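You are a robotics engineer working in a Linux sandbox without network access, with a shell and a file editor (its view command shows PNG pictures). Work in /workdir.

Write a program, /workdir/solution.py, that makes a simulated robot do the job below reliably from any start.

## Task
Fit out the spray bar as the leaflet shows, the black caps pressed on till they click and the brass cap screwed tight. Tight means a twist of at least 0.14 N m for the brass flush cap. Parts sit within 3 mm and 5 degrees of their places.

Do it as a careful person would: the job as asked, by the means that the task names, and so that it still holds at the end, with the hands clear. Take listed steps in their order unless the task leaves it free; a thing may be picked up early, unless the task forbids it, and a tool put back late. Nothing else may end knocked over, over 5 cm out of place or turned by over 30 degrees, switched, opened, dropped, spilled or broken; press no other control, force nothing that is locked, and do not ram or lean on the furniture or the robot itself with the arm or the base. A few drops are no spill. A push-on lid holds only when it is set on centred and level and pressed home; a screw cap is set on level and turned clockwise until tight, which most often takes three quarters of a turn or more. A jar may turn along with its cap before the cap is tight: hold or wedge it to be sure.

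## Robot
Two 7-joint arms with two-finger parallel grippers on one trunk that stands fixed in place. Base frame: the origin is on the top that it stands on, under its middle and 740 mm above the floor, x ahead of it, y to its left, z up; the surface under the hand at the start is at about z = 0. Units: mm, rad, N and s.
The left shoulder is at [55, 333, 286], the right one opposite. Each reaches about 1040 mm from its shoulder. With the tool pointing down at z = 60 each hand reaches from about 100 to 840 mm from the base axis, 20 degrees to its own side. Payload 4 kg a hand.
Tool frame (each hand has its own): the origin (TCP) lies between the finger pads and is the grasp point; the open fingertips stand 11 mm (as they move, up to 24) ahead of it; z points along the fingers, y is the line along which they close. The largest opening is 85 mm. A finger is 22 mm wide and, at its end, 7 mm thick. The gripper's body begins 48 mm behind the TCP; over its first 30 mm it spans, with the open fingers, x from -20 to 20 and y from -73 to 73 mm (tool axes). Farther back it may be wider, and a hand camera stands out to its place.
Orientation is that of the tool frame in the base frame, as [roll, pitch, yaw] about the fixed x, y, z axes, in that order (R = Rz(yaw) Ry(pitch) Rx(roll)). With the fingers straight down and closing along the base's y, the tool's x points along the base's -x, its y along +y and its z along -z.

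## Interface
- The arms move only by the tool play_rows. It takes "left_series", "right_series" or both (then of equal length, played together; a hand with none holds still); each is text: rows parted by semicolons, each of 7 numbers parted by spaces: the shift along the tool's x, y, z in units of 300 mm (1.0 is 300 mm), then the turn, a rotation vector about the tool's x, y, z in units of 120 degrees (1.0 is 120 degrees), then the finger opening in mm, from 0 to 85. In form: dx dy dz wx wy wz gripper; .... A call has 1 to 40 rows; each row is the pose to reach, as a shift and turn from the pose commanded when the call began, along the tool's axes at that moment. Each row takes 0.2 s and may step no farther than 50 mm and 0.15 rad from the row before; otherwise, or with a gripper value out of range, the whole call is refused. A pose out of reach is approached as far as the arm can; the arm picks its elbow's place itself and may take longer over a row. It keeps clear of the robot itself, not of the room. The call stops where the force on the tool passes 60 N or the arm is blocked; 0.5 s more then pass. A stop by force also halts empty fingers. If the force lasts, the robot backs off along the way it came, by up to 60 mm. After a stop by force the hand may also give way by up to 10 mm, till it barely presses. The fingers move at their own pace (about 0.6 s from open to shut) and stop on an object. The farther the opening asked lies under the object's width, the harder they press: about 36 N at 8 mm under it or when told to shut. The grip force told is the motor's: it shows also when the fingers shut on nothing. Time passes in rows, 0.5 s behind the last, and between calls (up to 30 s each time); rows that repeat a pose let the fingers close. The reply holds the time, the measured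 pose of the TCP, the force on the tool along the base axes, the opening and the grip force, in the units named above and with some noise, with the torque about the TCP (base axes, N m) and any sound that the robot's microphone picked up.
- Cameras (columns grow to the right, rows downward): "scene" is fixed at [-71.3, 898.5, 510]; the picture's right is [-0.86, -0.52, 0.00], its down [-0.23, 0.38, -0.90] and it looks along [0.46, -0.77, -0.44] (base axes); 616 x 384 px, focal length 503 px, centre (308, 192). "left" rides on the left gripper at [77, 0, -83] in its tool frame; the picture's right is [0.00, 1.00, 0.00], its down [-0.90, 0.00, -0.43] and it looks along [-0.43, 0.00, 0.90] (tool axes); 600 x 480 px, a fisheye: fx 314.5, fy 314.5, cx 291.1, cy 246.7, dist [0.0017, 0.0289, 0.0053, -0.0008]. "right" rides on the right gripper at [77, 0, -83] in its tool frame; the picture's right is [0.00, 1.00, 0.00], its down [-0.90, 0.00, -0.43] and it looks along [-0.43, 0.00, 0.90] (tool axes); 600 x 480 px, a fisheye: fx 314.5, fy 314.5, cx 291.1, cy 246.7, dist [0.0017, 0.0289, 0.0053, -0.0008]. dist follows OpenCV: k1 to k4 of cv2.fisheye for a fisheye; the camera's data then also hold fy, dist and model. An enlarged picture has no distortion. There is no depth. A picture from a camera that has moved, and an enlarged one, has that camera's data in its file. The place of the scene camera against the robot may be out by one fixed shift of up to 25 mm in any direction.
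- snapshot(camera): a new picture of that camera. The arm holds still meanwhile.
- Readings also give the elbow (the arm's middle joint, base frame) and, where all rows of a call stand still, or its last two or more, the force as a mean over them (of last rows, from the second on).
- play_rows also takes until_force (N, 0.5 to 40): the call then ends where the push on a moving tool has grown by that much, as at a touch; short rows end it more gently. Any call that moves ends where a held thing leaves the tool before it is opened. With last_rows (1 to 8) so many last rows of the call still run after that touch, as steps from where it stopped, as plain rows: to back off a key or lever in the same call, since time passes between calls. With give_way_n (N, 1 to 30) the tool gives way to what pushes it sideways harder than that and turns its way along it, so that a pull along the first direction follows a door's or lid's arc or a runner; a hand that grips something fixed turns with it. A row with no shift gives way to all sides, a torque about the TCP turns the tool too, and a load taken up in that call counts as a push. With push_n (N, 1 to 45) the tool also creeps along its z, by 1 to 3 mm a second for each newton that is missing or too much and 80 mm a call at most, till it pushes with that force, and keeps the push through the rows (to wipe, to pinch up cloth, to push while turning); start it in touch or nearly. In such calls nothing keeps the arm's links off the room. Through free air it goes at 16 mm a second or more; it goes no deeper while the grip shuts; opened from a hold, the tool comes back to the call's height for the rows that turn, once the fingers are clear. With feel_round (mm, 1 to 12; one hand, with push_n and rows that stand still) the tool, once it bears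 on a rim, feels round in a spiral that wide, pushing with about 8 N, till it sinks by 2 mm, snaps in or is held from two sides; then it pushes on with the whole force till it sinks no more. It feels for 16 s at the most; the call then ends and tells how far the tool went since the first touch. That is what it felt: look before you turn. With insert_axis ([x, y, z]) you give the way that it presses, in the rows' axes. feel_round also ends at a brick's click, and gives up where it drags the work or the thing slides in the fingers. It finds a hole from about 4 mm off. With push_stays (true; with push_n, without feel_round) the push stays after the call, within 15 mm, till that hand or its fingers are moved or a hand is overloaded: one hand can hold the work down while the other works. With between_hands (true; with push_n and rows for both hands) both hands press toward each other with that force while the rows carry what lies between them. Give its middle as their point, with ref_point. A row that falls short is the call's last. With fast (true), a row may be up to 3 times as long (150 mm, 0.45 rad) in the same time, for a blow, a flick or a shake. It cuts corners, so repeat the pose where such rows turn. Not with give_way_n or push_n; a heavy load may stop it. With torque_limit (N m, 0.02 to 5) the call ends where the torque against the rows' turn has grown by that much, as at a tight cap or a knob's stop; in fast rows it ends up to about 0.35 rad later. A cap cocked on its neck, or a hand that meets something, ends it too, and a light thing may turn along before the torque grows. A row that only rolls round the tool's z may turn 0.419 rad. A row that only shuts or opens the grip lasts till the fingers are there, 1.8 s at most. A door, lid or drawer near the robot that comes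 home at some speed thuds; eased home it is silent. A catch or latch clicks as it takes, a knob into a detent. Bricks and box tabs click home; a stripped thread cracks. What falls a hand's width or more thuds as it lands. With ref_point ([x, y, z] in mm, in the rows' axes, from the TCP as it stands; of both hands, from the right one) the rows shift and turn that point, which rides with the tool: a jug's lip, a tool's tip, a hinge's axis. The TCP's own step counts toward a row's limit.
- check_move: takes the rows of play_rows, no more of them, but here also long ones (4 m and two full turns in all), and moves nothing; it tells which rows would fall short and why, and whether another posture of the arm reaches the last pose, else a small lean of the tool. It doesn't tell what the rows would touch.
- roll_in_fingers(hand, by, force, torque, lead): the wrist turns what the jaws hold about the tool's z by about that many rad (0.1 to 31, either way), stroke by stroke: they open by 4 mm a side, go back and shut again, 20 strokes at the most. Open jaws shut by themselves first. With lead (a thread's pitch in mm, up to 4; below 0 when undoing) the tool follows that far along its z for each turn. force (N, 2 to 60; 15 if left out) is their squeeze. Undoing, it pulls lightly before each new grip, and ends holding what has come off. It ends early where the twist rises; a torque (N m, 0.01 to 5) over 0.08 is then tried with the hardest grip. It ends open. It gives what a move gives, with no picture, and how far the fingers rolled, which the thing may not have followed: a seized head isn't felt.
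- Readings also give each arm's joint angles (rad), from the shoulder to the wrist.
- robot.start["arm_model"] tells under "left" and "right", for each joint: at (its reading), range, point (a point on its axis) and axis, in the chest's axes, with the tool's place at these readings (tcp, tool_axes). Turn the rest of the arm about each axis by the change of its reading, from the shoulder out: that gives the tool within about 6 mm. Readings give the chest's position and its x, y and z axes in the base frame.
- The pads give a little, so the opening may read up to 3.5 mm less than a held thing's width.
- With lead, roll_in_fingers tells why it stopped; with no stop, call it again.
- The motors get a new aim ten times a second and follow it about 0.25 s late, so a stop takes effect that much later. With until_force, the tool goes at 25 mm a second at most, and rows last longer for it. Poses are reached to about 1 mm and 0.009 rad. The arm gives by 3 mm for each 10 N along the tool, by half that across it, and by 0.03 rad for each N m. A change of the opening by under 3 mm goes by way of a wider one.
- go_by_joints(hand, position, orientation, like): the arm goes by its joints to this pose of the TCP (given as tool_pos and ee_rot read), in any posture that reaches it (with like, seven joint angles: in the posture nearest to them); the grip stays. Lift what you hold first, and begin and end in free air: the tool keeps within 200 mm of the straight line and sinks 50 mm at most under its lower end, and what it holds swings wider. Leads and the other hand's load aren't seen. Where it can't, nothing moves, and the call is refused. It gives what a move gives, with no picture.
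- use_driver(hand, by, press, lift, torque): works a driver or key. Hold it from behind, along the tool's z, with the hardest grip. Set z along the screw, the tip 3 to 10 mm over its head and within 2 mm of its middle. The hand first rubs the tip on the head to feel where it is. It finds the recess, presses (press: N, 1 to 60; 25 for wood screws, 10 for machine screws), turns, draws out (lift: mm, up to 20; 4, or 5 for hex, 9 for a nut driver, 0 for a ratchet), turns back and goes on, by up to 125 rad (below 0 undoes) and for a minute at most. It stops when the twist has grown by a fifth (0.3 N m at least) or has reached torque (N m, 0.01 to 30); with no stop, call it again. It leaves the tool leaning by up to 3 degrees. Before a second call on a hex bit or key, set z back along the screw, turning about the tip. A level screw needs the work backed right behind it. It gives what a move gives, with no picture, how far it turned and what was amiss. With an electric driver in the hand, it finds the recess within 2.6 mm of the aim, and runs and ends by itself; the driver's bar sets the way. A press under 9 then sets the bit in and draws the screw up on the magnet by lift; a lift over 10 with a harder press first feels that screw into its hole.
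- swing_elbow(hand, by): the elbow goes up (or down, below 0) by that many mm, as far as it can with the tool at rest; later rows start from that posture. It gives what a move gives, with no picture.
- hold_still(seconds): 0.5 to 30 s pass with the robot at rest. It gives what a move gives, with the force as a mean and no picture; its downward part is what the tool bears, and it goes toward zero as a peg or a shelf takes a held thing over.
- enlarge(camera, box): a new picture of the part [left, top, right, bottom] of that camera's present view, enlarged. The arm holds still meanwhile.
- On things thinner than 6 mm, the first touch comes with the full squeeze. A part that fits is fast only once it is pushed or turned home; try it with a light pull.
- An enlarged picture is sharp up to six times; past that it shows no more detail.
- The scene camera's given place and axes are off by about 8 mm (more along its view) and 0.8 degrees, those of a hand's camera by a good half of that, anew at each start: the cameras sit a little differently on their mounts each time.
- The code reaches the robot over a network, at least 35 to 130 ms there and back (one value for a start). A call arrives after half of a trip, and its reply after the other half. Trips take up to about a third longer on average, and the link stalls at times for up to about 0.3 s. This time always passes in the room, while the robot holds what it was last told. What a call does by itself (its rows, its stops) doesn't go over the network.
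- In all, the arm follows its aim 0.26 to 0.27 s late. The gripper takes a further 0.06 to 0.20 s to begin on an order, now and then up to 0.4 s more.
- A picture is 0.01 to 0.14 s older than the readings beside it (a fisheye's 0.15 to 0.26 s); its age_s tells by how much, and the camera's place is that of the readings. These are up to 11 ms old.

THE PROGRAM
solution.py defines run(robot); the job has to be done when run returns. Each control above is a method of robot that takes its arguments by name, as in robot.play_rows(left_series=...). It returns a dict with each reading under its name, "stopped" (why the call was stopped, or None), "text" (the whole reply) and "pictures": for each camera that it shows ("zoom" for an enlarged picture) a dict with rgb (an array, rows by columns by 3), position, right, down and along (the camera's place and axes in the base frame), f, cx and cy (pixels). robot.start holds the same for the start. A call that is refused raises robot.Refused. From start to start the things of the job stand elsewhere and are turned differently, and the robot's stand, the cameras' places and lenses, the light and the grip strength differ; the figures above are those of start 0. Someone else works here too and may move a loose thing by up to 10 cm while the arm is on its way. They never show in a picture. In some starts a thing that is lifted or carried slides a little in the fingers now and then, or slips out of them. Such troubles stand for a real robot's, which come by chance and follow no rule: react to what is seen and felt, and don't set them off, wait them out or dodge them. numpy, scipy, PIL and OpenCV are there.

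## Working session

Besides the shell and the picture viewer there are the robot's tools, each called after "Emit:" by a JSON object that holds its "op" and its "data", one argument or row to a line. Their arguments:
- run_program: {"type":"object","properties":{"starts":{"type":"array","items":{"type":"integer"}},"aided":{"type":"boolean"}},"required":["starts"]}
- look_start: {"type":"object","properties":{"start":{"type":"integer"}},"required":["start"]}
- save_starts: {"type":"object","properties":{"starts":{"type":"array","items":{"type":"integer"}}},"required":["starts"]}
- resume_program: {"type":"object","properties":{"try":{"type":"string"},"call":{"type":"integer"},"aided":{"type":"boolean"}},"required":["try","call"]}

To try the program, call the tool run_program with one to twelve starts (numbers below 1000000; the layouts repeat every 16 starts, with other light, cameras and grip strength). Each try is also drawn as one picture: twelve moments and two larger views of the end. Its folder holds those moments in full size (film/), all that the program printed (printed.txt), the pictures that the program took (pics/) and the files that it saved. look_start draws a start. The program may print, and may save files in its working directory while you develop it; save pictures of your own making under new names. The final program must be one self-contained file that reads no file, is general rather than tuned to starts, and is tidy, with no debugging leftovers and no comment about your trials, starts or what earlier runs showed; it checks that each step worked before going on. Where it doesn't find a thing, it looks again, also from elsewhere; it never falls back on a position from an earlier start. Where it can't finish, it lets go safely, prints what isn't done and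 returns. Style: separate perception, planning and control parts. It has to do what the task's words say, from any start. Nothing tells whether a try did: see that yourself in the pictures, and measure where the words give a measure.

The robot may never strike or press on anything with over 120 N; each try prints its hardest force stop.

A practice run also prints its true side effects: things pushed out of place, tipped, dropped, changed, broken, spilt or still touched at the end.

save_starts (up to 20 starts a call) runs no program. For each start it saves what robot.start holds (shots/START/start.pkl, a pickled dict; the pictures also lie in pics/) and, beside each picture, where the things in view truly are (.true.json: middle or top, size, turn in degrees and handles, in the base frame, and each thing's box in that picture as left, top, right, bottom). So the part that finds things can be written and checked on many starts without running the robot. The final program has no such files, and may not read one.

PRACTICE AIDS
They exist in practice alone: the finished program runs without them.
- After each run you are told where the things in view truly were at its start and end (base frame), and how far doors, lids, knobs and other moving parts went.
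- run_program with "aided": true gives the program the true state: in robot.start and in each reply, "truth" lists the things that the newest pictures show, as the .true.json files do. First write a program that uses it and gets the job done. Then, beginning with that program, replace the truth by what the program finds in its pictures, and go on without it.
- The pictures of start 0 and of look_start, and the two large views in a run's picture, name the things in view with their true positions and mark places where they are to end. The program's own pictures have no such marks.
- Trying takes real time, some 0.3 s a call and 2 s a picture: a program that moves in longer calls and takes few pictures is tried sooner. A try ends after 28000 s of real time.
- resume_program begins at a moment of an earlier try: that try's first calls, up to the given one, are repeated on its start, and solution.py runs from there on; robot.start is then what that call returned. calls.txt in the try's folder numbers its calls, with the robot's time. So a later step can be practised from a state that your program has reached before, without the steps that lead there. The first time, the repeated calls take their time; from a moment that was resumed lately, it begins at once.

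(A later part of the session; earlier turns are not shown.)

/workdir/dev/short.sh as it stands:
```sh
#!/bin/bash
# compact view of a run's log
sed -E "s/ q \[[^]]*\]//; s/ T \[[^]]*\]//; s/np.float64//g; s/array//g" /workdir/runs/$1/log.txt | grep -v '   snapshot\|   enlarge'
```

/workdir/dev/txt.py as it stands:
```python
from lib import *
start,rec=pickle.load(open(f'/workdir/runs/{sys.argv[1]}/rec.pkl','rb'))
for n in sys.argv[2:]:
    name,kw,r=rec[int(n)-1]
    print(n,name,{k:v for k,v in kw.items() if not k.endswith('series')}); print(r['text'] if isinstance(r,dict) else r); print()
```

```bash
cd /workdir; dev/short.sh 011_start8 | awk '/STATE 3/{f=1} f' | head -130 | cut -c1-220
```

```text
STATE 3 after call 400
> examine (brass cap[184.1  28.6   0. ][0. 0. 1.], 'right')
402   t=537.2 play r 5  [159.4  94.  148.6] [110.3   0.1  -0.2] F [-0.3, -0.4, -0.7] w 50.2 0.0 
      locate Fit(part=brass cap[184.1  27.7   0. ][-0. -0.  1.], quality=0.6786727905273438) 0.4s
< plan ('right', Grasp(hand='right', pose=[184.1  27.7  29. ][110.   0.   0.], held=brass cap[ 0.  0. 29.][ 0.  0. -1.], width=26.6, opening=40.6), Placing(pose=[315.3 -33.9  88. ][450.   0.   0.], port=5)) 0.2s
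406   t=541.2 play r 4  [183.7  24.6  64.9] [110.3   0.   -0.1] F [-0.5, -1.1, 0.6] w 40.2 0.0 
      locate Fit(part=brass cap[184.9  26.9  -0. ][ 0. -0.  1.], quality=0.7839016318321228) 0.2s
408   t=543.9 play r 8 {'until_force': 5} [184.4  26.8  28. ] [110.3   0.1  -0.1] F [-0.3, -0.3, 0.6] w 40.2 0.0 
409   t=545.2 play r 1  [184.2  27.1  28.5] [110.3   0.    0.1] F [0.5, 0.6, 0.4] w 0.0 19.0 
410   t=546.5 play r 1  [184.2  27.1  28.5] [110.3  -0.1   0.1] F [0.5, -1.5, 0.3] w 40.5 0.1 
!! Trying again: the fingers missed the brass cap
411   t=547.6 play r 1  [184.2  27.1  28.5] [110.3  -0.1   0.1] F [-0.4, 0.1, -1.2] w 46.8 0.1 
412   t=549.3 play r 5  [183.6  26.7 150.9] [110.3  -0.1   0.1] F [-0.3, -0.1, -0.5] w 46.8 0.1 
413   t=550.7 play r 4  [185.   26.9 230.3] [110.3  -0.1   0.1] F [0.5, 0.5, -0.8] w 46.8 0.1 
> examine (brass cap[221.1 -56.4   0. ][0. 0. 1.], 'right')
416   t=552.8 play r 3  [197.8   7.8 150.9] [110.3   0.    0.2] F [0.1, 0.6, -0.5] w 50.6 0.0 
      locate Fit(part=brass cap[221.2 -56.4   0. ][-0.  0.  1.], quality=0.6872718334197998) 0.4s
< plan ('right', Grasp(hand='right', pose=[221.2 -56.4  29. ][110.   0.   0.], held=brass cap[ 0.  0. 29.][ 0.  0. -1.], width=26.6, opening=40.6), Placing(pose=[315.3 -33.9  88. ][450.   0.   0.], port=5)) 0.1s
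420   t=556.6 play r 4  [219.8 -56.2  64.9] [110.4   0.1  -0.1] F [-0.9, 0.0, -0.8] w 41.0 0.0 
      locate Fit(part=brass cap[221.4 -56.5   0. ][-0.  0.  1.], quality=0.7658025026321411) 0.2s
422   t=559.4 play r 8 {'until_force': 5} [221.1 -57.2  27.8] [110.4   0.2  -0.1] F [-0.1, -0.7, -0.5] w 40.4 0.0 
423   t=560.5 play r 1  [221.2 -57.2  27.8] [110.4   0.2  -0.1] F [0.3, -1.0, 1.1] w 26.8 25.8 
      fit_held_part q 0.95 shift [ 0.62 -0.16  0.45] tilt [-0.05 -0.    0.  ] 0.1s
      gauge_held_part excess 0.6 0.1s
425   t=562.1 play r 3  [221.1 -57.8  73.1] [110.3   0.1  -0.1] F [0.4, -0.1, -0.6] w 26.8 25.3 
427   t=563.9 play r 5  [315.4 -35.1 105.3] [89.7  0.1  0. ] F [-0.3, 0.0, -0.9] w 26.8 25.8 
      fit_held_part q 0.93 shift [ 0.16 -0.17  0.36] tilt [-0.04  0.    0.  ] 0.1s
> seat (brass cap[ 0.4 -0.  27.6][ 0. -0. -1.], Placing(pose=[315.3 -33.5  86.6][450.   0.   0.], port=5), ([315.31, -33.94,  63.4 ]), ([-0.17,  0.72, -0.38]))
429   t=565.3 play r 2 {'until_force': 5} [315.  -34.2  94.9] [90.3  0.1  0. ] F [-0.3, 0.6, -0.5] w 26.8 25.4 
430   t=566.1 play r 1 {'until_force': 5} [315.  -34.3  97.5] [90.3  0.   0. ] F [0.2, -0.1, -1.0] w 26.8 26.2 
431   t=567.0 play r 1 {'until_force': 5} [316.  -34.1  96.1] [89.8  0.6 -0. ] F [-0.1, -0.4, -1.2] w 26.8 25.5 
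432   t=568.6 play r 5 {'until_force': 9} [316.1 -32.7  93.9] [90.3  0.1 -0. ] F [0.4, 0.1, -1.1] w 26.8 25.7 {'stopped': 'stopped in row..d): the force on the tool changed by as much as ', 'stopped in row 4 (right hand)
433   t=586.4 play r 2 {'push_n': 9, 'feel_round': 3, 'insert_axis': [-0.002, 0.0004, 1.0]} [314.9 -33.9  84.2] [87.1  0.1 -0.3] F [-5.2, 1.6, 9.3] w 26.5 25.7 {'the right tool went since the first touch': [-0.2, 0.4, -2
  LETGO right brass cap 5 foot-port [-0.5  0.3 56.2] F [-5.2  1.6  9.3] yaw 87 lean 0
434   t=587.9 play r 1  [314.8 -33.9  84.2] [87.1  0.1 -0.3] F [0.2, 0.3, 0.2] w 35.7 0.0 
435   t=589.2 play r 3  [317.1 -36.2 131. ] [87.1  0.1 -0.4] F [-0.2, 0.7, 0.6] w 35.7 0.2 
      fit_on_port Fit(part=brass cap[315.3 -34.   56.7][-0.01  0.02  1.  ], quality=0.7399991750717163) 0.1s
STATE 4 after call 436
> tighten 
438   t=595.0 play r 22  [316.  -35.2 124.8] [-113.8    0.    -0.2] F [-0.2, -0.4, 0.2] w 34.5 0.0 
439   t=597.9 play r 11  [314.3 -34.8 123. ] [-41.2   0.    0. ] F [0.2, -1.1, -1.2] w 34.5 0.1 
440   t=600.4 play r 9 {'until_force': 5} [315.1 -35.4  87.5] [-41.3   0.    0. ] F [0.1, 0.0, 0.2] w 34.5 0.0 
441   t=601.7 play r 1  [315.1 -35.2  87.5] [-41.2   0.    0.1] F [-0.7, -1.2, 0.2] w 26.8 12.4 
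442   t=604.0 play r 8 {'torque_limit': 0.08} [314.9 -34.9  86.8] [-138.9   -0.1   -0.1] F [-2.6, -1.0, 4.2] w 26.8 12.5 
443   t=605.6 play r 1  [314.9 -34.9  86.7] [-139.1    0.    -0.1] F [0.0, -0.3, -0.4] w 34.3 0.1 
444   t=609.3 play r 15  [315.7 -34.9  87.1] [-40.9  -0.1   0.1] F [0.2, 0.7, -0.4] w 34.3 0.1 
445   t=610.3 play r 1  [315.5 -35.3  87.2] [-41.   -0.1   0. ] F [-0.7, -1.2, 0.8] w 26.3 11.4 
446   t=612.6 play r 8 {'torque_limit': 0.08} [314.5 -35.2  86.8] [-138.4   -0.1    0. ] F [-1.9, -0.9, 1.3] w 26.3 11.4 
447   t=614.1 play r 1  [315.6 -35.2  86.5] [-138.4   -0.1    0. ] F [-0.4, -0.1, 0.2] w 34.8 0.1 
448   t=617.8 play r 15  [315.1 -34.8  86.5] [-41.3   0.    0. ] F [-0.7, 1.4, -0.1] w 34.8 0.0 
449   t=619.0 play r 1  [314.9 -35.   86.5] [-41.3   0.    0. ] F [0.4, 0.2, -0.3] w 26.8 12.8 
450   t=621.3 play r 8 {'torque_limit': 0.08} [315.  -34.9  85.3] [-138.9    0.3    0. ] F [-0.7, 0.6, -0.1] w 26.4 11.7 
451   t=622.6 play r 1  [315.  -34.9  85.3] [-138.4    0.2   -0. ] F [-0.7, 0.0, -0.1] w 35.0 0.0 
452   t=626.3 play r 15  [315.7 -35.3  86.6] [-41.4  -0.3  -0.1] F [-0.5, 0.0, 1.0] w 35.0 0.0 
453   t=627.5 play r 1  [315.6 -35.3  86.6] [-41.4  -0.4  -0.3] F [0.4, -2.0, 0.8] w 27.0 12.6 
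454   t=629.8 play r 8 {'torque_limit': 0.08} [315.3 -34.5  85.5] [-139.2   -0.1    0.1] F [-2.4, -1.2, 1.3] w 26.5 11.4 
455   t=630.9 play r 1  [315.8 -34.   85.5] [-138.7   -0.1    0.1] F [-0.2, -0.4, 0.3] w 34.4 0.0 
456   t=634.6 play r 15  [315.8 -35.3  85.3] [-41.4  -0.2   0.1] F [0.1, -0.5, 0.6] w 34.4 0.1 
457   t=635.9 play r 1  [315.6 -35.3  86.6] [-41.5  -0.2   0. ] F [-1.1, 0.2, 0.1] w 26.5 11.8 
458   t=638.2 play r 8 {'torque_limit': 0.08} [314.5 -35.1  85.6] [-138.9    0.    -0. ] F [-2.3, 0.1, 0.9] w 26.5 12.1 
459   t=639.5 play r 1  [315.  -35.3  85.2] [-138.8    0.1   -0. ] F [0.2, 0.4, 0.0] w 34.5 0.0 
460   t=643.2 play r 15  [316.  -34.7  85.6] [-41.1  -0.3  -0.2] F [-1.1, -0.1, -0.2] w 34.5 0.0 
461   t=644.5 play r 1  [315.5 -35.2  85.7] [-41.1  -0.3  -0.4] F [-0.7, -3.0, 1.2] w 26.7 13.6 
462   t=646.7 play r 8 {'torque_limit': 0.08} [314.8 -35.2  85.1] [-138.5   -0.3    0.2] F [-1.7, -2.9, 0.3] w 26.7 13.4 
463   t=647.8 play r 1  [315.5 -33.8  85.1] [-138.7   -0.4    0.2] F [-0.6, -0.1, -0.2] w 34.4 0.0 
464   t=651.5 play r 15  [314.9 -36.4  84.2] [-41.2   0.1   0.4] F [0.6, 0.5, -0.1] w 34.4 0.0 
465   t=652.5 play r 1  [315.7 -35.5  84.4] [-41.2   0.1   0.5] F [1.0, 1.5, -0.1] w 26.9 12.8 
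466   t=654.8 play r 8 {'torque_limit': 0.08} [314.4 -35.3  84. ] [-138.7    0.3   -0.2] F [-0.7, 2.2, -0.2] w 26.9 12.3 
467   t=655.9 play r 1  [314.9 -35.5  83.9] [-138.6    0.3   -0.2] F [-0.5, 0.3, 0.3] w 34.4 0.1 
468   t=659.6 play r 15  [315.8 -35.   85.1] [-41.5   0.    0.2] F [0.6, -0.1, -0.5] w 34.4 0.0 
469   t=660.6 play r 1  [315.5 -35.4  85.1] [-41.6   0.    0.1] F [-1.0, -1.0, 1.3] w 26.7 10.9 
470   t=662.9 play r 8 {'torque_limit': 0.08} [314.5 -35.4  84.5] [-138.8   -0.1   -0.1] F [-2.7, -0.6, 0.3] w 26.7 11.4 
471   t=664.2 play r 1  [315.5 -35.2  84.3] [-138.8   -0.1   -0.1] F [-0.2, 0.3, -0.4] w 34.9 0.0 
472   t=667.9 play r 15  [315.3 -34.1  83.9] [-41.4  -0.3   0.2] F [-0.3, 0.5, 0.5] w 34.9 0.0 
473   t=669.1 play r 1  [314.7 -34.7  83.9] [-41.   -0.3   0.2] F [-0.7, -2.6, 1.2] w 27.0 12.5 
474   t=671.4 play r 8 {'torque_limit': 0.08} [315.2 -35.   83.4] [-138.7    0.     0.1] F [0.4, -0.1, 0.2] w 27.0 12.2 
475   t=672.7 play r 1  [315.2 -35.   83.3] [-138.7    0.     0.1] F [0.2, -0.3, -0.9] w 34.5 0.0 
476   t=676.3 play r 15  [314.8 -34.4  83.9] [-41.3  -0.2   0.1] F [-0.2, -0.1, -0.4] w 34.5 0.0 
477   t=677.4 play r 1  [314.5 -34.7  83.9] [-41.3  -0.2   0.1] F [1.2, -0.2, -0.8] w 26.9 13.4 
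478   t=679.7 play r 8 {'torque_limit': 0.08} [315.5 -34.3  83.4] [-138.9    0.2    0. ] F [3.7, 0.6, 0.4] w 26.9 13.4 
479   t=680.7 play r 1  [315.1 -34.5  83.2] [-138.4    0.1    0. ] F [0.3, -0.6, -1.1] w 34.3 0.2 
480   t=684.4 play r 15  [314.6 -34.5  83.6] [-41.3   0.1  -0. ] F [-0.3, -0.9, 0.9] w 34.3 0.1 
481   t=685.5 play r 1  [314.6 -34.6  83.8] [-41.3   0.1  -0. ] F [-0.7, -0.2, 0.0] w 26.9 12.5 
482   t=687.7 play r 8 {'torque_limit': 0.08} [315.4 -34.3  83.1] [-138.9    0.2    0.1] F [1.5, -1.0, 3.7] w 26.9 12.6 
483   t=689.0 play r 1  [315.4 -34.5  82. ] [-138.7    0.1    0.1] F [1.1, -0.2, -0.4] w 34.5 0.0 
484   t=692.7 play r 15  [314.7 -35.3  83.1] [-41.2  -0.1  -0.1] F [-0.7, 0.1, -0.6] w 34.5 0.1 
485   t=693.8 play r 1  [315.  -34.8  84. ] [-41.2  -0.1  -0.1] F [-0.9, 0.4, 1.1] w 26.8 12.2 
486   t=695.0 play r 8 {'torque_limit': 0.08} [315.6 -35.5  83.3] [-51.2   0.    0. ] F [1.2, 0.3, -0.1] w 26.8 12.2 {'stopped': 'stopped in row..d): the torque grew by the amount asked; the com', 'stopped in row 4 (righ
487   t=696.1 play r 1  [315.5 -35.5  83.3] [-51.2  -0.1   0. ] F [2.3, -2.4, 0.3] w 26.8 25.5 
488   t=698.5 play r 21 {'torque_limit': 0.2} [315.4 -35.4  83.3] [-54.9  -0.3   0. ] F [0.8, -0.3, -0.3] w 26.8 25.3 {'stopped': 'stopped in row..d): the torque grew by the amount asked; the com', 'stopped in row 5 (rig
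489   t=700.0 play r 1  [315.4 -35.4  83.3] [-54.9  -0.3  -0.1] F [-0.2, 0.3, -0.7] w 34.8 0.2 
490   t=701.2 play r 3  [315.1 -34.5  82.8] [-41.4  -0.3   0. ] F [0.3, -0.2, 0.0] w 34.8 0.1 
491   t=702.5 play r 1  [315.1 -34.7  82.8] [-41.5  -0.3  -0.2] F [-0.3, -0.5, -0.1] w 26.8 12.0 
492   t=703.8 play r 8 {'torque_limit': 0.08} [315.  -34.8  82.6] [-52.9   0.    0.2] F [-0.2, -0.6, -0.8] w 26.8 12.0 {'stopped': 'stopped in row..d): the torque grew by the amount asked; the com', 'stopped in row 4 (ri
493   t=704.9 play r 1  [315.1 -34.7  82.6] [-52.7   0.    0.2] F [-1.1, -0.1, -0.3] w 26.8 24.8 
494   t=706.6 play r 21 {'torque_limit': 0.2} [315.2 -34.9  82.6] [-55.3   0.    0.1] F [-0.7, 0.1, 0.7] w 26.8 24.5 {'stopped': 'stopped in row..d): the torque grew by the amount asked; the com', 'stopped in row 4 (righ
495   t=707.7 play r 1  [315.2 -34.9  82.5] [-55.3   0.    0.1] F [-0.4, -0.1, 0.4] w 35.0 0.2 
496   t=709.0 play r 3  [315.1 -34.9  82.7] [-41.2   0.1   0.2] F [-0.6, 0.5, 0.4] w 35.0 0.0 
497   t=710.1 play r 1  [315.1 -34.9  82.8] [-41.3   0.1   0.2] F [0.5, 0.7, 0.3] w 26.7 12.1 
498   t=711.4 play r 8 {'torque_limit': 0.08} [315.1 -34.9  82.2] [-55.6  -0.1  -0.1] F [-0.4, -0.5, 0.5] w 26.7 11.0 {'stopped': 'stopped in row..d): the torque grew by the amount asked; the com', 'stopped in row 4 (rig
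499   t=712.5 play r 1  [315.1 -34.9  82.2] [-55.5  -0.1  -0.1] F [-0.3, -0.7, 0.0] w 26.7 24.9 
500   t=713.9 play r 21 {'torque_limit': 0.2} [315.  -34.9  82.2] [-56.3  -0.1  -0.1] F [0.6, 0.4, 1.3] w 26.7 24.7 {'stopped': 'stopped in row..d): the torque grew by the amount asked; the com', 'stopped in row 4 (right
501   t=715.1 play r 1  [315.1 -34.9  82.2] [-56.3  -0.1  -0.1] F [0.9, 0.0, -1.2] w 34.7 0.1 
502   t=716.6 play r 4  [315.4 -34.2  83.6] [-41.1  -0.1   0. ] F [0.1, -0.2, -0.1] w 34.7 0.0 
503   t=717.7 play r 1  [315.  -34.6  83.6] [-41.1  -0.1  -0.1] F [-1.0, -1.6, -0.3] w 26.9 12.6 
504   t=719.0 play r 8 {'torque_limit': 0.08} [314.7 -34.   82.8] [-54.4  -0.2  -0.3] F [-0.8, -0.1, -0.6] w 26.9 11.4 {'stopped': 'stopped in row..d): the torque grew by the amount asked; the com', 'stopped in row 3 (ri
505   t=720.1 play r 1  [314.7 -34.   82.8] [-54.4  -0.2  -0.3] F [-0.2, -0.3, 0.3] w 26.9 25.9 
506   t=721.8 play r 21 {'torque_limit': 0.2} [314.8 -34.2  82.8] [-57.1  -0.2  -0.2] F [-0.1, -0.3, 0.2] w 26.9 24.9 {'stopped': 'stopped in row..d): the torque grew by the amount asked; the com', 'stopped in row 5 (rig
507   t=723.1 play r 1  [314.7 -34.2  82.7] [-56.6  -0.2  -0.2] F [0.8, 0.8, -0.1] w 34.8 0.0 
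508   t=724.6 play r 4  [315.1 -35.9  82.6] [-41.3  -0.2  -0.1] F [0.0, -0.3, 0.1] w 34.8 0.1 
509   t=725.6 play r 1  [315.4 -35.4  82.7] [-41.3  -0.1   0. ] F [0.7, -0.3, 0.9] w 26.5 12.5 
510   t=727.0 play r 8 {'torque_limit': 0.08} [315.3 -35.5  82.4] [-55.5  -0.2  -0.1] F [-0.7, -0.8, -0.5] w 26.5 11.0 {'stopped': 'stopped in row..d): the torque grew by the amount asked; the com', 'stopped in row 4 (ri
511   t=727.9 play r 1  [315.3 -35.5  82.4] [-55.6  -0.2  -0.1] F [0.0, 0.7, 0.5] w 26.5 24.8 
512   t=729.6 play r 21 {'torque_limit': 0.2} [315.2 -35.4  82.4] [-57.8  -0.2  -0.1] F [-1.4, 0.3, -0.2] w 26.5 24.4 {'stopped': 'stopped in row..d): the torque grew by the amount asked; the com', 'stopped in row 4 (rig
513   t=730.9 play r 1  [315.3 -35.1  82.5] [-57.8  -0.2  -0.1] F [-0.1, 1.4, 0.0] w 35.0 0.1 
514   t=732.3 play r 4  [315.  -35.1  83.1] [-41.4  -0.2   0.1] F [-1.2, 0.3, 0.3] w 35.0 0.1 
515   t=733.4 play r 1  [315.  -35.1  83.1] [-41.4  -0.2   0. ] F [0.1, 1.0, 1.2] w 27.0 12.5 
516   t=734.5 play r 8 {'torque_limit': 0.08} [315.1 -35.3  82.6] [-42.   -0.1   0.1] F [0.8, 0.0, -0.2] w 27.0 11.9 {'stopped': 'stopped in row..d): the torque grew by the amount asked; the com', 'stopped in row 3 (righ
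517   t=735.6 play r 1  [315.1 -35.3  82.6] [-42.   -0.2   0.1] F [0.2, 0.2, 0.3] w 27.0 24.4 
518   t=740.1 play r 21 {'torque_limit': 0.2} [315.6 -35.5  82.8] [-58.5  -0.1   0. ] F [-0.1, 0.1, 0.7] w 27.0 23.8 {'stopped': 'stopped in row..nd): the torque grew by the amount asked; the co', 'stopped in row 17 (rig
519   t=741.2 play r 1  [315.6 -35.5  82.8] [-58.5  -0.1   0. ] F [-0.7, 0.0, -0.7] w 34.7 0.0 
520   t=742.7 play r 4  [314.2 -35.5  83.3] [-41.   -0.1   0.1] F [-0.2, 0.1, 0.7] w 34.7 0.1 
521   t=744.0 play r 1  [314.8 -34.9  83.5] [-41.   -0.1   0.2] F [2.1, 2.0, 0.1] w 26.7 12.1 
522   t=745.1 play r 8 {'torque_limit': 0.08} [315.  -34.9  82.4] [-44.7  -0.2   0.2] F [1.6, 0.6, 0.8] w 26.7 12.4 {'stopped': 'stopped in row..d): the torque grew by the amount asked; the com', 'stopped in row 3 (right
523   t=747.0 play r 1  [315.  -34.9  82.5] [-44.7  -0.2   0.2] F [0.8, -0.8, -0.1] w 26.7 25.0 
524   t=751.9 play r 21 {'torque_limit': 0.2} [314.7 -34.5  83.2] [-58.9   0.1   0.1] F [-0.6, -1.3, -0.3] w 26.7 23.8 {'stopped': 'stopped in row..nd): the torque grew by the amount asked; the co', 'stopped in row 15 (r
525   t=753.7 play r 1  [314.6 -34.4  82.3] [-58.9   0.2   0.1] F [-0.4, -0.5, 0.6] w 34.7 0.0 
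526   t=755.2 play r 4  [314.9 -34.6  82.8] [-41.4   0.2   0.2] F [-0.3, 0.8, -0.5] w 34.7 0.1 
527   t=756.5 play r 1  [314.7 -34.8  83.1] [-40.9   0.1   0.1] F [0.2, 0.1, -0.6] w 26.8 13.1 
528   t=757.6 play r 8 {'torque_limit': 0.08} [314.4 -34.1  82.4] [-43.    0.2   0.1] F [0.1, 0.8, 0.7] w 26.8 13.6 {'stopped': 'stopped in row..d): the torque grew by the amount asked; the com', 'stopped in row 3 (right
```

```bash
cd /workdir; python3 dev/txt.py 011_start8 482 486 488 494 500 518 524 | cut -c1-900; grep -n "torque_limit" runs/011_start8/log.txt | sed -E "s/ q \[[^]]*\]//" | cut -c1-200 | awk 'NR>8 && NR<50'
```

```text
482 play_rows {'torque_limit': 0.08}
t: 687.7
left_tool_pos: [369.7, 442.8, 379.7]
left_ee_rot: [-3.139, 0.005, -1.571]
left_force: [-0.5, -0.2, -0.2]
left_wrist_torque: [0.0, 0.03, 0.02]
left_grip_width: 49.9
left_grip_force: 0.1
left_joint angles: [-0.152, 0.03, 0.206, 1.595, -0.002, 1.513, 1.929]
left_elbow: [74.8, 336.5, 706.6]
right_tool_pos: [315.4, -34.3, 83.1]
right_ee_rot: [3.14, -0.004, 0.717]
right_force: [1.5, -1.0, 3.7]
right_wrist_torque: [0.08, -0.03, 0.02]
right_grip_width: 26.9
right_grip_force: 12.6
right_joint angles: [0.468, 0.599, -0.548, 1.995, 0.49, 0.677, -0.613]
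right_elbow: [270.8, -228.7, 635.8]
right joints allow a turn about the tool's z of: [4.014, -4.363]
chest position: [-0.0, 0.0, 285.7]
chest axes: [[1.0, 0.0, 0.0001], [0.0, 1.0, 0.0], [-0.0001, 0.0, 1.0]]

486 play_rows {'torque_limit': 0.08}
t: 695.0
left_tool_pos: [369.7, 442.8, 379.7]
left_ee_rot: [-3.139, 0.003, -1.571]
left_force: [-0.3, -0.4, 0.5]
left_wrist_torque: [-0.03, 0.0, -0.03]
left_grip_width: 49.9
left_grip_force: 0.1
left_joint angles: [-0.152, 0.03, 0.206, 1.595, -0.003, 1.513, 1.929]
left_elbow: [74.8, 336.5, 706.6]
right_tool_pos: [315.6, -35.5, 83.3]
right_ee_rot: [3.141, 0.0, 2.248]
right_force: [1.2, 0.3, -0.1]
right_wrist_torque: [0.02, -0.02, -0.13]
right_grip_width: 26.8
right_grip_force: 12.2
right_joint angles: [0.223, 0.756, -0.955, 1.986, 0.836, 0.855, 0.599]
right_elbow: [337.3, -275.9, 594.8]
right joints allow a turn about the tool's z of: [5.585, -2.793]
chest position: [-0.0, 0.0, 285.7]
chest axes: [[1.0, 0.0, 0.0], [0.0, 1.0, 0.0], [0.0, 0.0, 1.0]]
stopped in row 4 (right hand): the torque grew by the amount asked; the commanded pose is now the measured one

488 play_rows {'torque_limit': 0.2}
t: 698.5
left_tool_pos: [369.7, 442.8, 379.7]
left_ee_rot: [-3.139, 0.005, -1.571]
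left_force: [-0.2, 0.4, 0.1]
left_wrist_torque: [-0.01, 0.01, 0.01]
left_grip_width: 49.9
left_grip_force: 0.1
left_joint angles: [-0.152, 0.03, 0.206, 1.595, -0.003, 1.513, 1.929]
left_elbow: [74.8, 336.5, 706.6]
right_tool_pos: [315.4, -35.4, 83.3]
right_ee_rot: [3.141, 0.005, 2.183]
right_force: [0.8, -0.3, -0.3]
right_wrist_torque: [-0.01, -0.01, 0.01]
right_grip_width: 26.8
right_grip_force: 25.3
right_joint angles: [0.237, 0.745, -0.935, 1.984, 0.822, 0.85, 0.543]
right_elbow: [336.7, -271.5, 598.2]
right joints allow a turn about the tool's z of: [5.585, -2.967]
chest position: [-0.0, 0.0, 285.7]
chest axes: [[1.0, 0.0, 0.0], [0.0, 1.0, 0.0], [0.0, 0.0, 1.0]]
stopped in row 5 (right hand): the torque grew by the amount asked; the commanded pose is now the measured one

494 play_rows {'torque_limit': 0.2}
t: 706.6
left_tool_pos: [369.7, 442.8, 379.7]
left_ee_rot: [-3.139, 0.005, -1.571]
left_force: [-0.1, -0.5, -0.2]
left_wrist_torque: [0.01, 0.01, -0.04]
left_grip_width: 49.9
left_grip_force: 0.1
left_joint angles: [-0.152, 0.03, 0.206, 1.595, -0.003, 1.513, 1.929]
left_elbow: [74.8, 336.5, 706.6]
right_tool_pos: [315.2, -34.9, 82.6]
right_ee_rot: [3.14, 0.0, 2.176]
right_force: [-0.7, 0.1, 0.7]
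right_wrist_torque: [0.0, 0.02, 0.02]
right_grip_width: 26.8
right_grip_force: 24.5
right_joint angles: [0.244, 0.738, -0.92, 1.99, 0.812, 0.831, 0.546]
right_elbow: [333.7, -271.6, 598.9]
right joints allow a turn about the tool's z of: [5.411, -2.967]
chest position: [-0.0, 0.0, 285.7]
chest axes: [[1.0, 0.0, 0.0], [0.0, 1.0, 0.0], [0.0, 0.0, 1.0]]
stopped in row 4 (right hand): the torque grew by the amount asked; the commanded pose is now the measured one

500 play_rows {'torque_limit': 0.2}
t: 713.9
left_tool_pos: [369.7, 442.8, 379.7]
left_ee_rot: [-3.139, 0.003, -1.571]
left_force: [-0.3, -0.1, -0.8]
left_wrist_torque: [0.02, 0.0, -0.03]
left_grip_width: 49.9
left_grip_force: 0.1
left_joint angles: [-0.152, 0.03, 0.206, 1.595, -0.003, 1.513, 1.929]
left_elbow: [74.8, 336.5, 706.6]
right_tool_pos: [315.0, -34.9, 82.2]
right_ee_rot: [-3.14, 0.002, 2.159]
right_force: [0.6, 0.4, 1.3]
right_wrist_torque: [-0.01, -0.02, -0.06]
right_grip_width: 26.7
right_grip_force: 24.7
right_joint angles: [0.257, 0.733, -0.901, 1.986, 0.796, 0.826, 0.543]
right_elbow: [328.9, -267.2, 601.6]
right joints allow a turn about the tool's z of: [5.411, -2.967]
chest position: [-0.0, 0.0, 285.7]
chest axes: [[1.0, 0.0, 0.0], [0.0, 1.0, 0.0], [0.0, 0.0, 1.0]]
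stopped in row 4 (right hand): the torque grew by the amount asked; the commanded pose is now the measured one

518 play_rows {'torque_limit': 0.2}
t: 740.1
left_tool_pos: [369.7, 442.8, 379.7]
left_ee_rot: [-3.139, 0.005, -1.571]
left_force: [0.5, -0.4, -0.3]
left_wrist_torque: [0.01, -0.01, 0.01]
left_grip_width: 49.9
left_grip_force: 0.0
left_joint angles: [-0.152, 0.03, 0.206, 1.595, -0.003, 1.513, 1.929]
left_elbow: [74.8, 336.5, 706.6]
right_tool_pos: [315.6, -35.5, 82.8]
right_ee_rot: [3.141, 0.002, 2.121]
right_force: [-0.1, 0.1, 0.7]
right_wrist_torque: [-0.02, 0.01, -0.22]
right_grip_width: 27.0
right_grip_force: 23.8
right_joint angles: [0.279, 0.709, -0.855, 1.988, 0.757, 0.799, 0.541]
right_elbow: [319.9, -261.6, 609.2]
right joints allow a turn about the tool's z of: [5.411, -2.967]
chest position: [-0.0, 0.0, 285.7]
chest axes: [[1.0, 0.0, 0.0], [0.0, 1.0, 0.0], [0.0, 0.0, 1.0]]
stopped in row 17 (right hand): the torque grew by the amount asked; the commanded pose is now the measured one

524 play_rows {'torque_limit': 0.2}
t: 751.9
left_tool_pos: [369.7, 442.8, 379.7]
left_ee_rot: [-3.139, 0.005, -1.571]
left_force: [0.3, -0.6, -0.7]
left_wrist_torque: [0.01, -0.01, 0.05]
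left_grip_width: 49.9
left_grip_force: 0.1
left_joint angles: [-0.152, 0.03, 0.206, 1.595, -0.003, 1.513, 1.929]
left_elbow: [74.8, 336.5, 706.6]
right_tool_pos: [314.7, -34.5, 83.2]
right_ee_rot: [3.14, -0.002, 2.114]
right_force: [-0.6, -1.3, -0.3]
right_wrist_torque: [-0.01, -0.04, -0.06]
right_grip_width: 26.7
right_grip_force: 23.8
right_joint angles: [0.284, 0.7, -0.843, 1.99, 0.744, 0.789, 0.546]
right_elbow: [319.5, -262.7, 606.0]
right joints allow a turn about the tool's z of: [5.411, -2.967]
chest position: [-0.0, 0.0, 285.7]
chest axes: [[1.0, 0.0, 0.0], [0.0, 1.0, 0.0], [0.0, 0.0, 1.0]]
stopped in row 15 (right hand): the torque grew by the amount asked; the commanded pose is now the measured one

593:474   t=671.4 play r 8 {'torque_limit': 0.08} [315.2 -35.   83.4] [-138.7    0.     0.1] F [0.4, -0.1, 0.2] T [0.0, 0.06, 0.03] w 27.0 12.2 
597:478   t=679.7 play r 8 {'torque_limit': 0.08} [315.5 -34.3  83.4] [-138.9    0.2    0. ] F [3.7, 0.6, 0.4] T [0.06, 0.02, 0.03] w 26.9 13.4 
601:482   t=687.7 play r 8 {'torque_limit': 0.08} [315.4 -34.3  83.1] [-138.9    0.2    0.1] F [1.5, -1.0, 3.7] T [0.08, -0.03, 0.02] w 26.9 12.6 
605:486   t=695.0 play r 8 {'torque_limit': 0.08} [315.6 -35.5  83.3] [-51.2   0.    0. ] F [1.2, 0.3, -0.1] T [0.02, -0.02, -0.13] w 26.8 12.2 {'stopped': 'stopped in row..d): the torque grew by the 
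607:488   t=698.5 play r 21 {'torque_limit': 0.2} [315.4 -35.4  83.3] [-54.9  -0.3   0. ] F [0.8, -0.3, -0.3] T [-0.01, -0.01, 0.01] w 26.8 25.3 {'stopped': 'stopped in row..d): the torque grew by the
611:492   t=703.8 play r 8 {'torque_limit': 0.08} [315.  -34.8  82.6] [-52.9   0.    0.2] F [-0.2, -0.6, -0.8] T [0.03, -0.03, -0.1] w 26.8 12.0 {'stopped': 'stopped in row..d): the torque grew by the
613:494   t=706.6 play r 21 {'torque_limit': 0.2} [315.2 -34.9  82.6] [-55.3   0.    0.1] F [-0.7, 0.1, 0.7] T [0.0, 0.02, 0.02] w 26.8 24.5 {'stopped': 'stopped in row..d): the torque grew by the amo
617:498   t=711.4 play r 8 {'torque_limit': 0.08} [315.1 -34.9  82.2] [-55.6  -0.1  -0.1] F [-0.4, -0.5, 0.5] T [-0.01, -0.04, -0.09] w 26.7 11.0 {'stopped': 'stopped in row..d): the torque grew by th
619:500   t=713.9 play r 21 {'torque_limit': 0.2} [315.  -34.9  82.2] [-56.3  -0.1  -0.1] F [0.6, 0.4, 1.3] T [-0.01, -0.02, -0.06] w 26.7 24.7 {'stopped': 'stopped in row..d): the torque grew by the 
623:504   t=719.0 play r 8 {'torque_limit': 0.08} [314.7 -34.   82.8] [-54.4  -0.2  -0.3] F [-0.8, -0.1, -0.6] T [0.0, 0.01, -0.11] w 26.9 11.4 {'stopped': 'stopped in row..d): the torque grew by the 
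625:506   t=721.8 play r 21 {'torque_limit': 0.2} [314.8 -34.2  82.8] [-57.1  -0.2  -0.2] F [-0.1, -0.3, 0.2] T [0.01, 0.03, -0.17] w 26.9 24.9 {'stopped': 'stopped in row..d): the torque grew by the 
629:510   t=727.0 play r 8 {'torque_limit': 0.08} [315.3 -35.5  82.4] [-55.5  -0.2  -0.1] F [-0.7, -0.8, -0.5] T [0.0, -0.04, -0.09] w 26.5 11.0 {'stopped': 'stopped in row..d): the torque grew by the
631:512   t=729.6 play r 21 {'torque_limit': 0.2} [315.2 -35.4  82.4] [-57.8  -0.2  -0.1] F [-1.4, 0.3, -0.2] T [0.0, 0.04, 0.01] w 26.5 24.4 {'stopped': 'stopped in row..d): the torque grew by the am
635:516   t=734.5 play r 8 {'torque_limit': 0.08} [315.1 -35.3  82.6] [-42.   -0.1   0.1] F [0.8, 0.0, -0.2] T [-0.02, -0.04, -0.06] w 27.0 11.9 {'stopped': 'stopped in row..d): the torque grew by the
637:518   t=740.1 play r 21 {'torque_limit': 0.2} [315.6 -35.5  82.8] [-58.5  -0.1   0. ] F [-0.1, 0.1, 0.7] T [-0.02, 0.01, -0.22] w 27.0 23.8 {'stopped': 'stopped in row..nd): the torque grew by the
641:522   t=745.1 play r 8 {'torque_limit': 0.08} [315.  -34.9  82.4] [-44.7  -0.2   0.2] F [1.6, 0.6, 0.8] T [0.02, -0.02, -0.08] w 26.7 12.4 {'stopped': 'stopped in row..d): the torque grew by the a
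643:524   t=751.9 play r 21 {'torque_limit': 0.2} [314.7 -34.5  83.2] [-58.9   0.1   0.1] F [-0.6, -1.3, -0.3] T [-0.01, -0.04, -0.06] w 26.7 23.8 {'stopped': 'stopped in row..nd): the torque grew by 
647:528   t=757.6 play r 8 {'torque_limit': 0.08} [314.4 -34.1  82.4] [-43.    0.2   0.1] F [0.1, 0.8, 0.7] T [0.0, 0.01, -0.07] w 26.8 13.6 {'stopped': 'stopped in row..d): the torque grew by the amo
649:530   t=764.2 play r 21 {'torque_limit': 0.2} [314.9 -34.3  83. ] [-59.6   0.1  -0.1] F [-0.6, -0.6, -0.5] T [-0.01, 0.01, -0.18] w 26.8 23.7 {'stopped': 'stopped in row..nd): the torque grew by t
653:534   t=770.4 play r 8 {'torque_limit': 0.08} [315.5 -35.3  82.6] [-42.    0.1   0. ] F [0.1, 0.1, 0.2] T [0.08, -0.04, -0.1] w 26.7 12.6 {'stopped': 'stopped in row..d): the torque grew by the am
655:536   t=773.5 play r 21 {'torque_limit': 0.2} [315.5 -35.3  82.7] [-42.8   0.1  -0. ] F [0.1, -0.3, -0.3] T [0.01, 0.01, -0.15] w 26.7 25.8 {'stopped': 'stopped in row..d): the torque grew by the 
659:540   t=778.7 play r 8 {'torque_limit': 0.08} [315.  -34.9  82.8] [-43.8   0.1  -0.1] F [-1.3, 0.4, 0.3] T [0.05, 0.04, -0.04] w 26.8 13.2 {'stopped': 'stopped in row..d): the torque grew by the a
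661:542   t=784.5 play r 21 {'torque_limit': 0.2} [315.  -35.   82.7] [-59.6   0.2   0. ] F [0.6, 0.6, 0.7] T [0.02, 0.03, -0.14] w 26.8 24.4 {'stopped': 'stopped in row..nd): the torque grew by the a
665:546   t=789.4 play r 8 {'torque_limit': 0.08} [315.1 -35.   83. ] [-41.9   0.1   0.1] F [-0.1, -0.2, 0.8] T [0.02, -0.02, -0.09] w 26.9 12.9 {'stopped': 'stopped in row..d): the torque grew by the
667:548   t=791.8 play r 21 {'torque_limit': 0.2} [315.  -34.9  83.1] [-42.6   0.1   0.1] F [0.6, 0.2, 0.3] T [0.01, 0.02, -0.14] w 26.9 25.1 {'stopped': 'stopped in row..d): the torque grew by the am
671:552   t=796.2 play r 8 {'torque_limit': 0.08} [315.5 -35.5  82.4] [-43.6   0.    0.1] F [0.2, -0.5, 0.9] T [0.0, -0.02, -0.11] w 27.1 14.6 {'stopped': 'stopped in row..d): the torque grew by the a
673:554   t=802.2 play r 21 {'torque_limit': 0.2} [315.3 -35.4  82.7] [-60.2   0.    0. ] F [0.5, -0.2, 0.4] T [-0.01, 0.01, -0.18] w 27.1 23.7 {'stopped': 'stopped in row..nd): the torque grew by the
677:558   t=807.3 play r 8 {'torque_limit': 0.08} [315.2 -35.   82.6] [-41.6   0.    0. ] F [0.6, -0.1, 0.3] T [0.03, -0.03, -0.03] w 27.0 12.8 {'stopped': 'stopped in row..d): the torque grew by the 
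679:560   t=809.7 play r 21 {'torque_limit': 0.2} [314.8 -34.6  82.6] [-43.   -0.1   0. ] F [-0.7, -0.2, -0.6] T [-0.02, 0.0, -0.13] w 27.0 25.0 {'stopped': 'stopped in row..d): the torque grew by the
694:573   t=824.3 play r 8 {'torque_limit': 0.08} [315.3 -34.8  85.2] [-43.6  -0.1  -0.3] F [-1.4, 0.6, 0.4] T [0.02, 0.0, -0.09] w 27.0 14.3 {'stopped': 'stopped in row..d): the torque grew by the am
696:575   t=830.0 play r 21 {'torque_limit': 0.2} [315.4 -35.   85.2] [-61.3  -0.2  -0.4] F [-2.4, -1.2, 0.6] T [-0.02, 0.02, -0.22] w 27.0 23.8 {'stopped': 'stopped in row..nd): the torque grew by th
700:579   t=834.9 play r 8 {'torque_limit': 0.08} [314.9 -34.7  87.6] [-42.5   0.1  -0. ] F [-0.6, 0.5, 0.4] T [0.03, -0.02, -0.03] w 26.8 12.7 {'stopped': 'stopped in row..d): the torque grew by the 
702:581   t=837.3 play r 21 {'torque_limit': 0.2} [314.8 -34.5  87.6] [-43.9   0.1   0. ] F [0.1, 0.1, -0.3] T [0.02, -0.02, -0.18] w 26.8 25.3 {'stopped': 'stopped in row..d): the torque grew by the 
706:585   t=841.6 play r 8 {'torque_limit': 0.08} [314.9 -35.   87. ] [-42.4   0.1  -0.2] F [-0.9, 0.1, 0.2] T [0.0, -0.05, -0.12] w 26.7 13.4 {'stopped': 'stopped in row..d): the torque grew by the a
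708:587   t=844.0 play r 21 {'torque_limit': 0.2} [314.8 -34.9  87. ] [-43.2   0.1  -0.1] F [0.2, -0.2, -0.6] T [0.01, 0.01, -0.16] w 26.7 25.1 {'stopped': 'stopped in row..d): the torque grew by the 
712:591   t=848.8 play r 8 {'torque_limit': 0.08} [315.3 -35.1  86.2] [-42.9  -0.3   0. ] F [-1.2, -0.9, -0.1] T [-0.01, -0.02, -0.04] w 26.7 13.3 {'stopped': 'stopped in row..d): the torque grew by t
714:593   t=851.2 play r 21 {'torque_limit': 0.2} [315.3 -35.2  86.2] [-44.3  -0.3  -0. ] F [-0.3, -0.1, 0.1] T [-0.02, -0.02, -0.11] w 26.7 24.8 {'stopped': 'stopped in row..d): the torque grew by th
718:597   t=855.6 play r 8 {'torque_limit': 0.08} [315.2 -35.1  85.9] [-42.7  -0.3  -0.1] F [-0.2, -0.1, -0.5] T [0.0, 0.0, -0.08] w 26.8 13.9 {'stopped': 'stopped in row..d): the torque grew by the a
720:599   t=862.0 play r 21 {'torque_limit': 0.2} [315.  -34.8  85.9] [-61.4  -0.3  -0.1] F [0.0, -0.5, 0.3] T [-0.04, -0.01, -0.17] w 26.8 23.7 {'stopped': 'stopped in row..nd): the torque grew by th
724:603   t=867.2 play r 8 {'torque_limit': 0.08} [315.8 -35.7  85. ] [-49.8   0.3  -0.3] F [0.2, 0.0, -0.2] T [0.03, 0.0, -0.1] w 26.8 13.5 {'stopped': 'stopped in row..d): the torque grew by the amo
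726:605   t=872.2 play r 21 {'torque_limit': 0.2} [315.7 -35.9  84.9] [-60.8   0.1  -0.4] F [-0.6, -0.7, -0.2] T [0.05, 0.02, -0.14] w 26.8 23.9 {'stopped': 'stopped in row..nd): the torque grew by th
```

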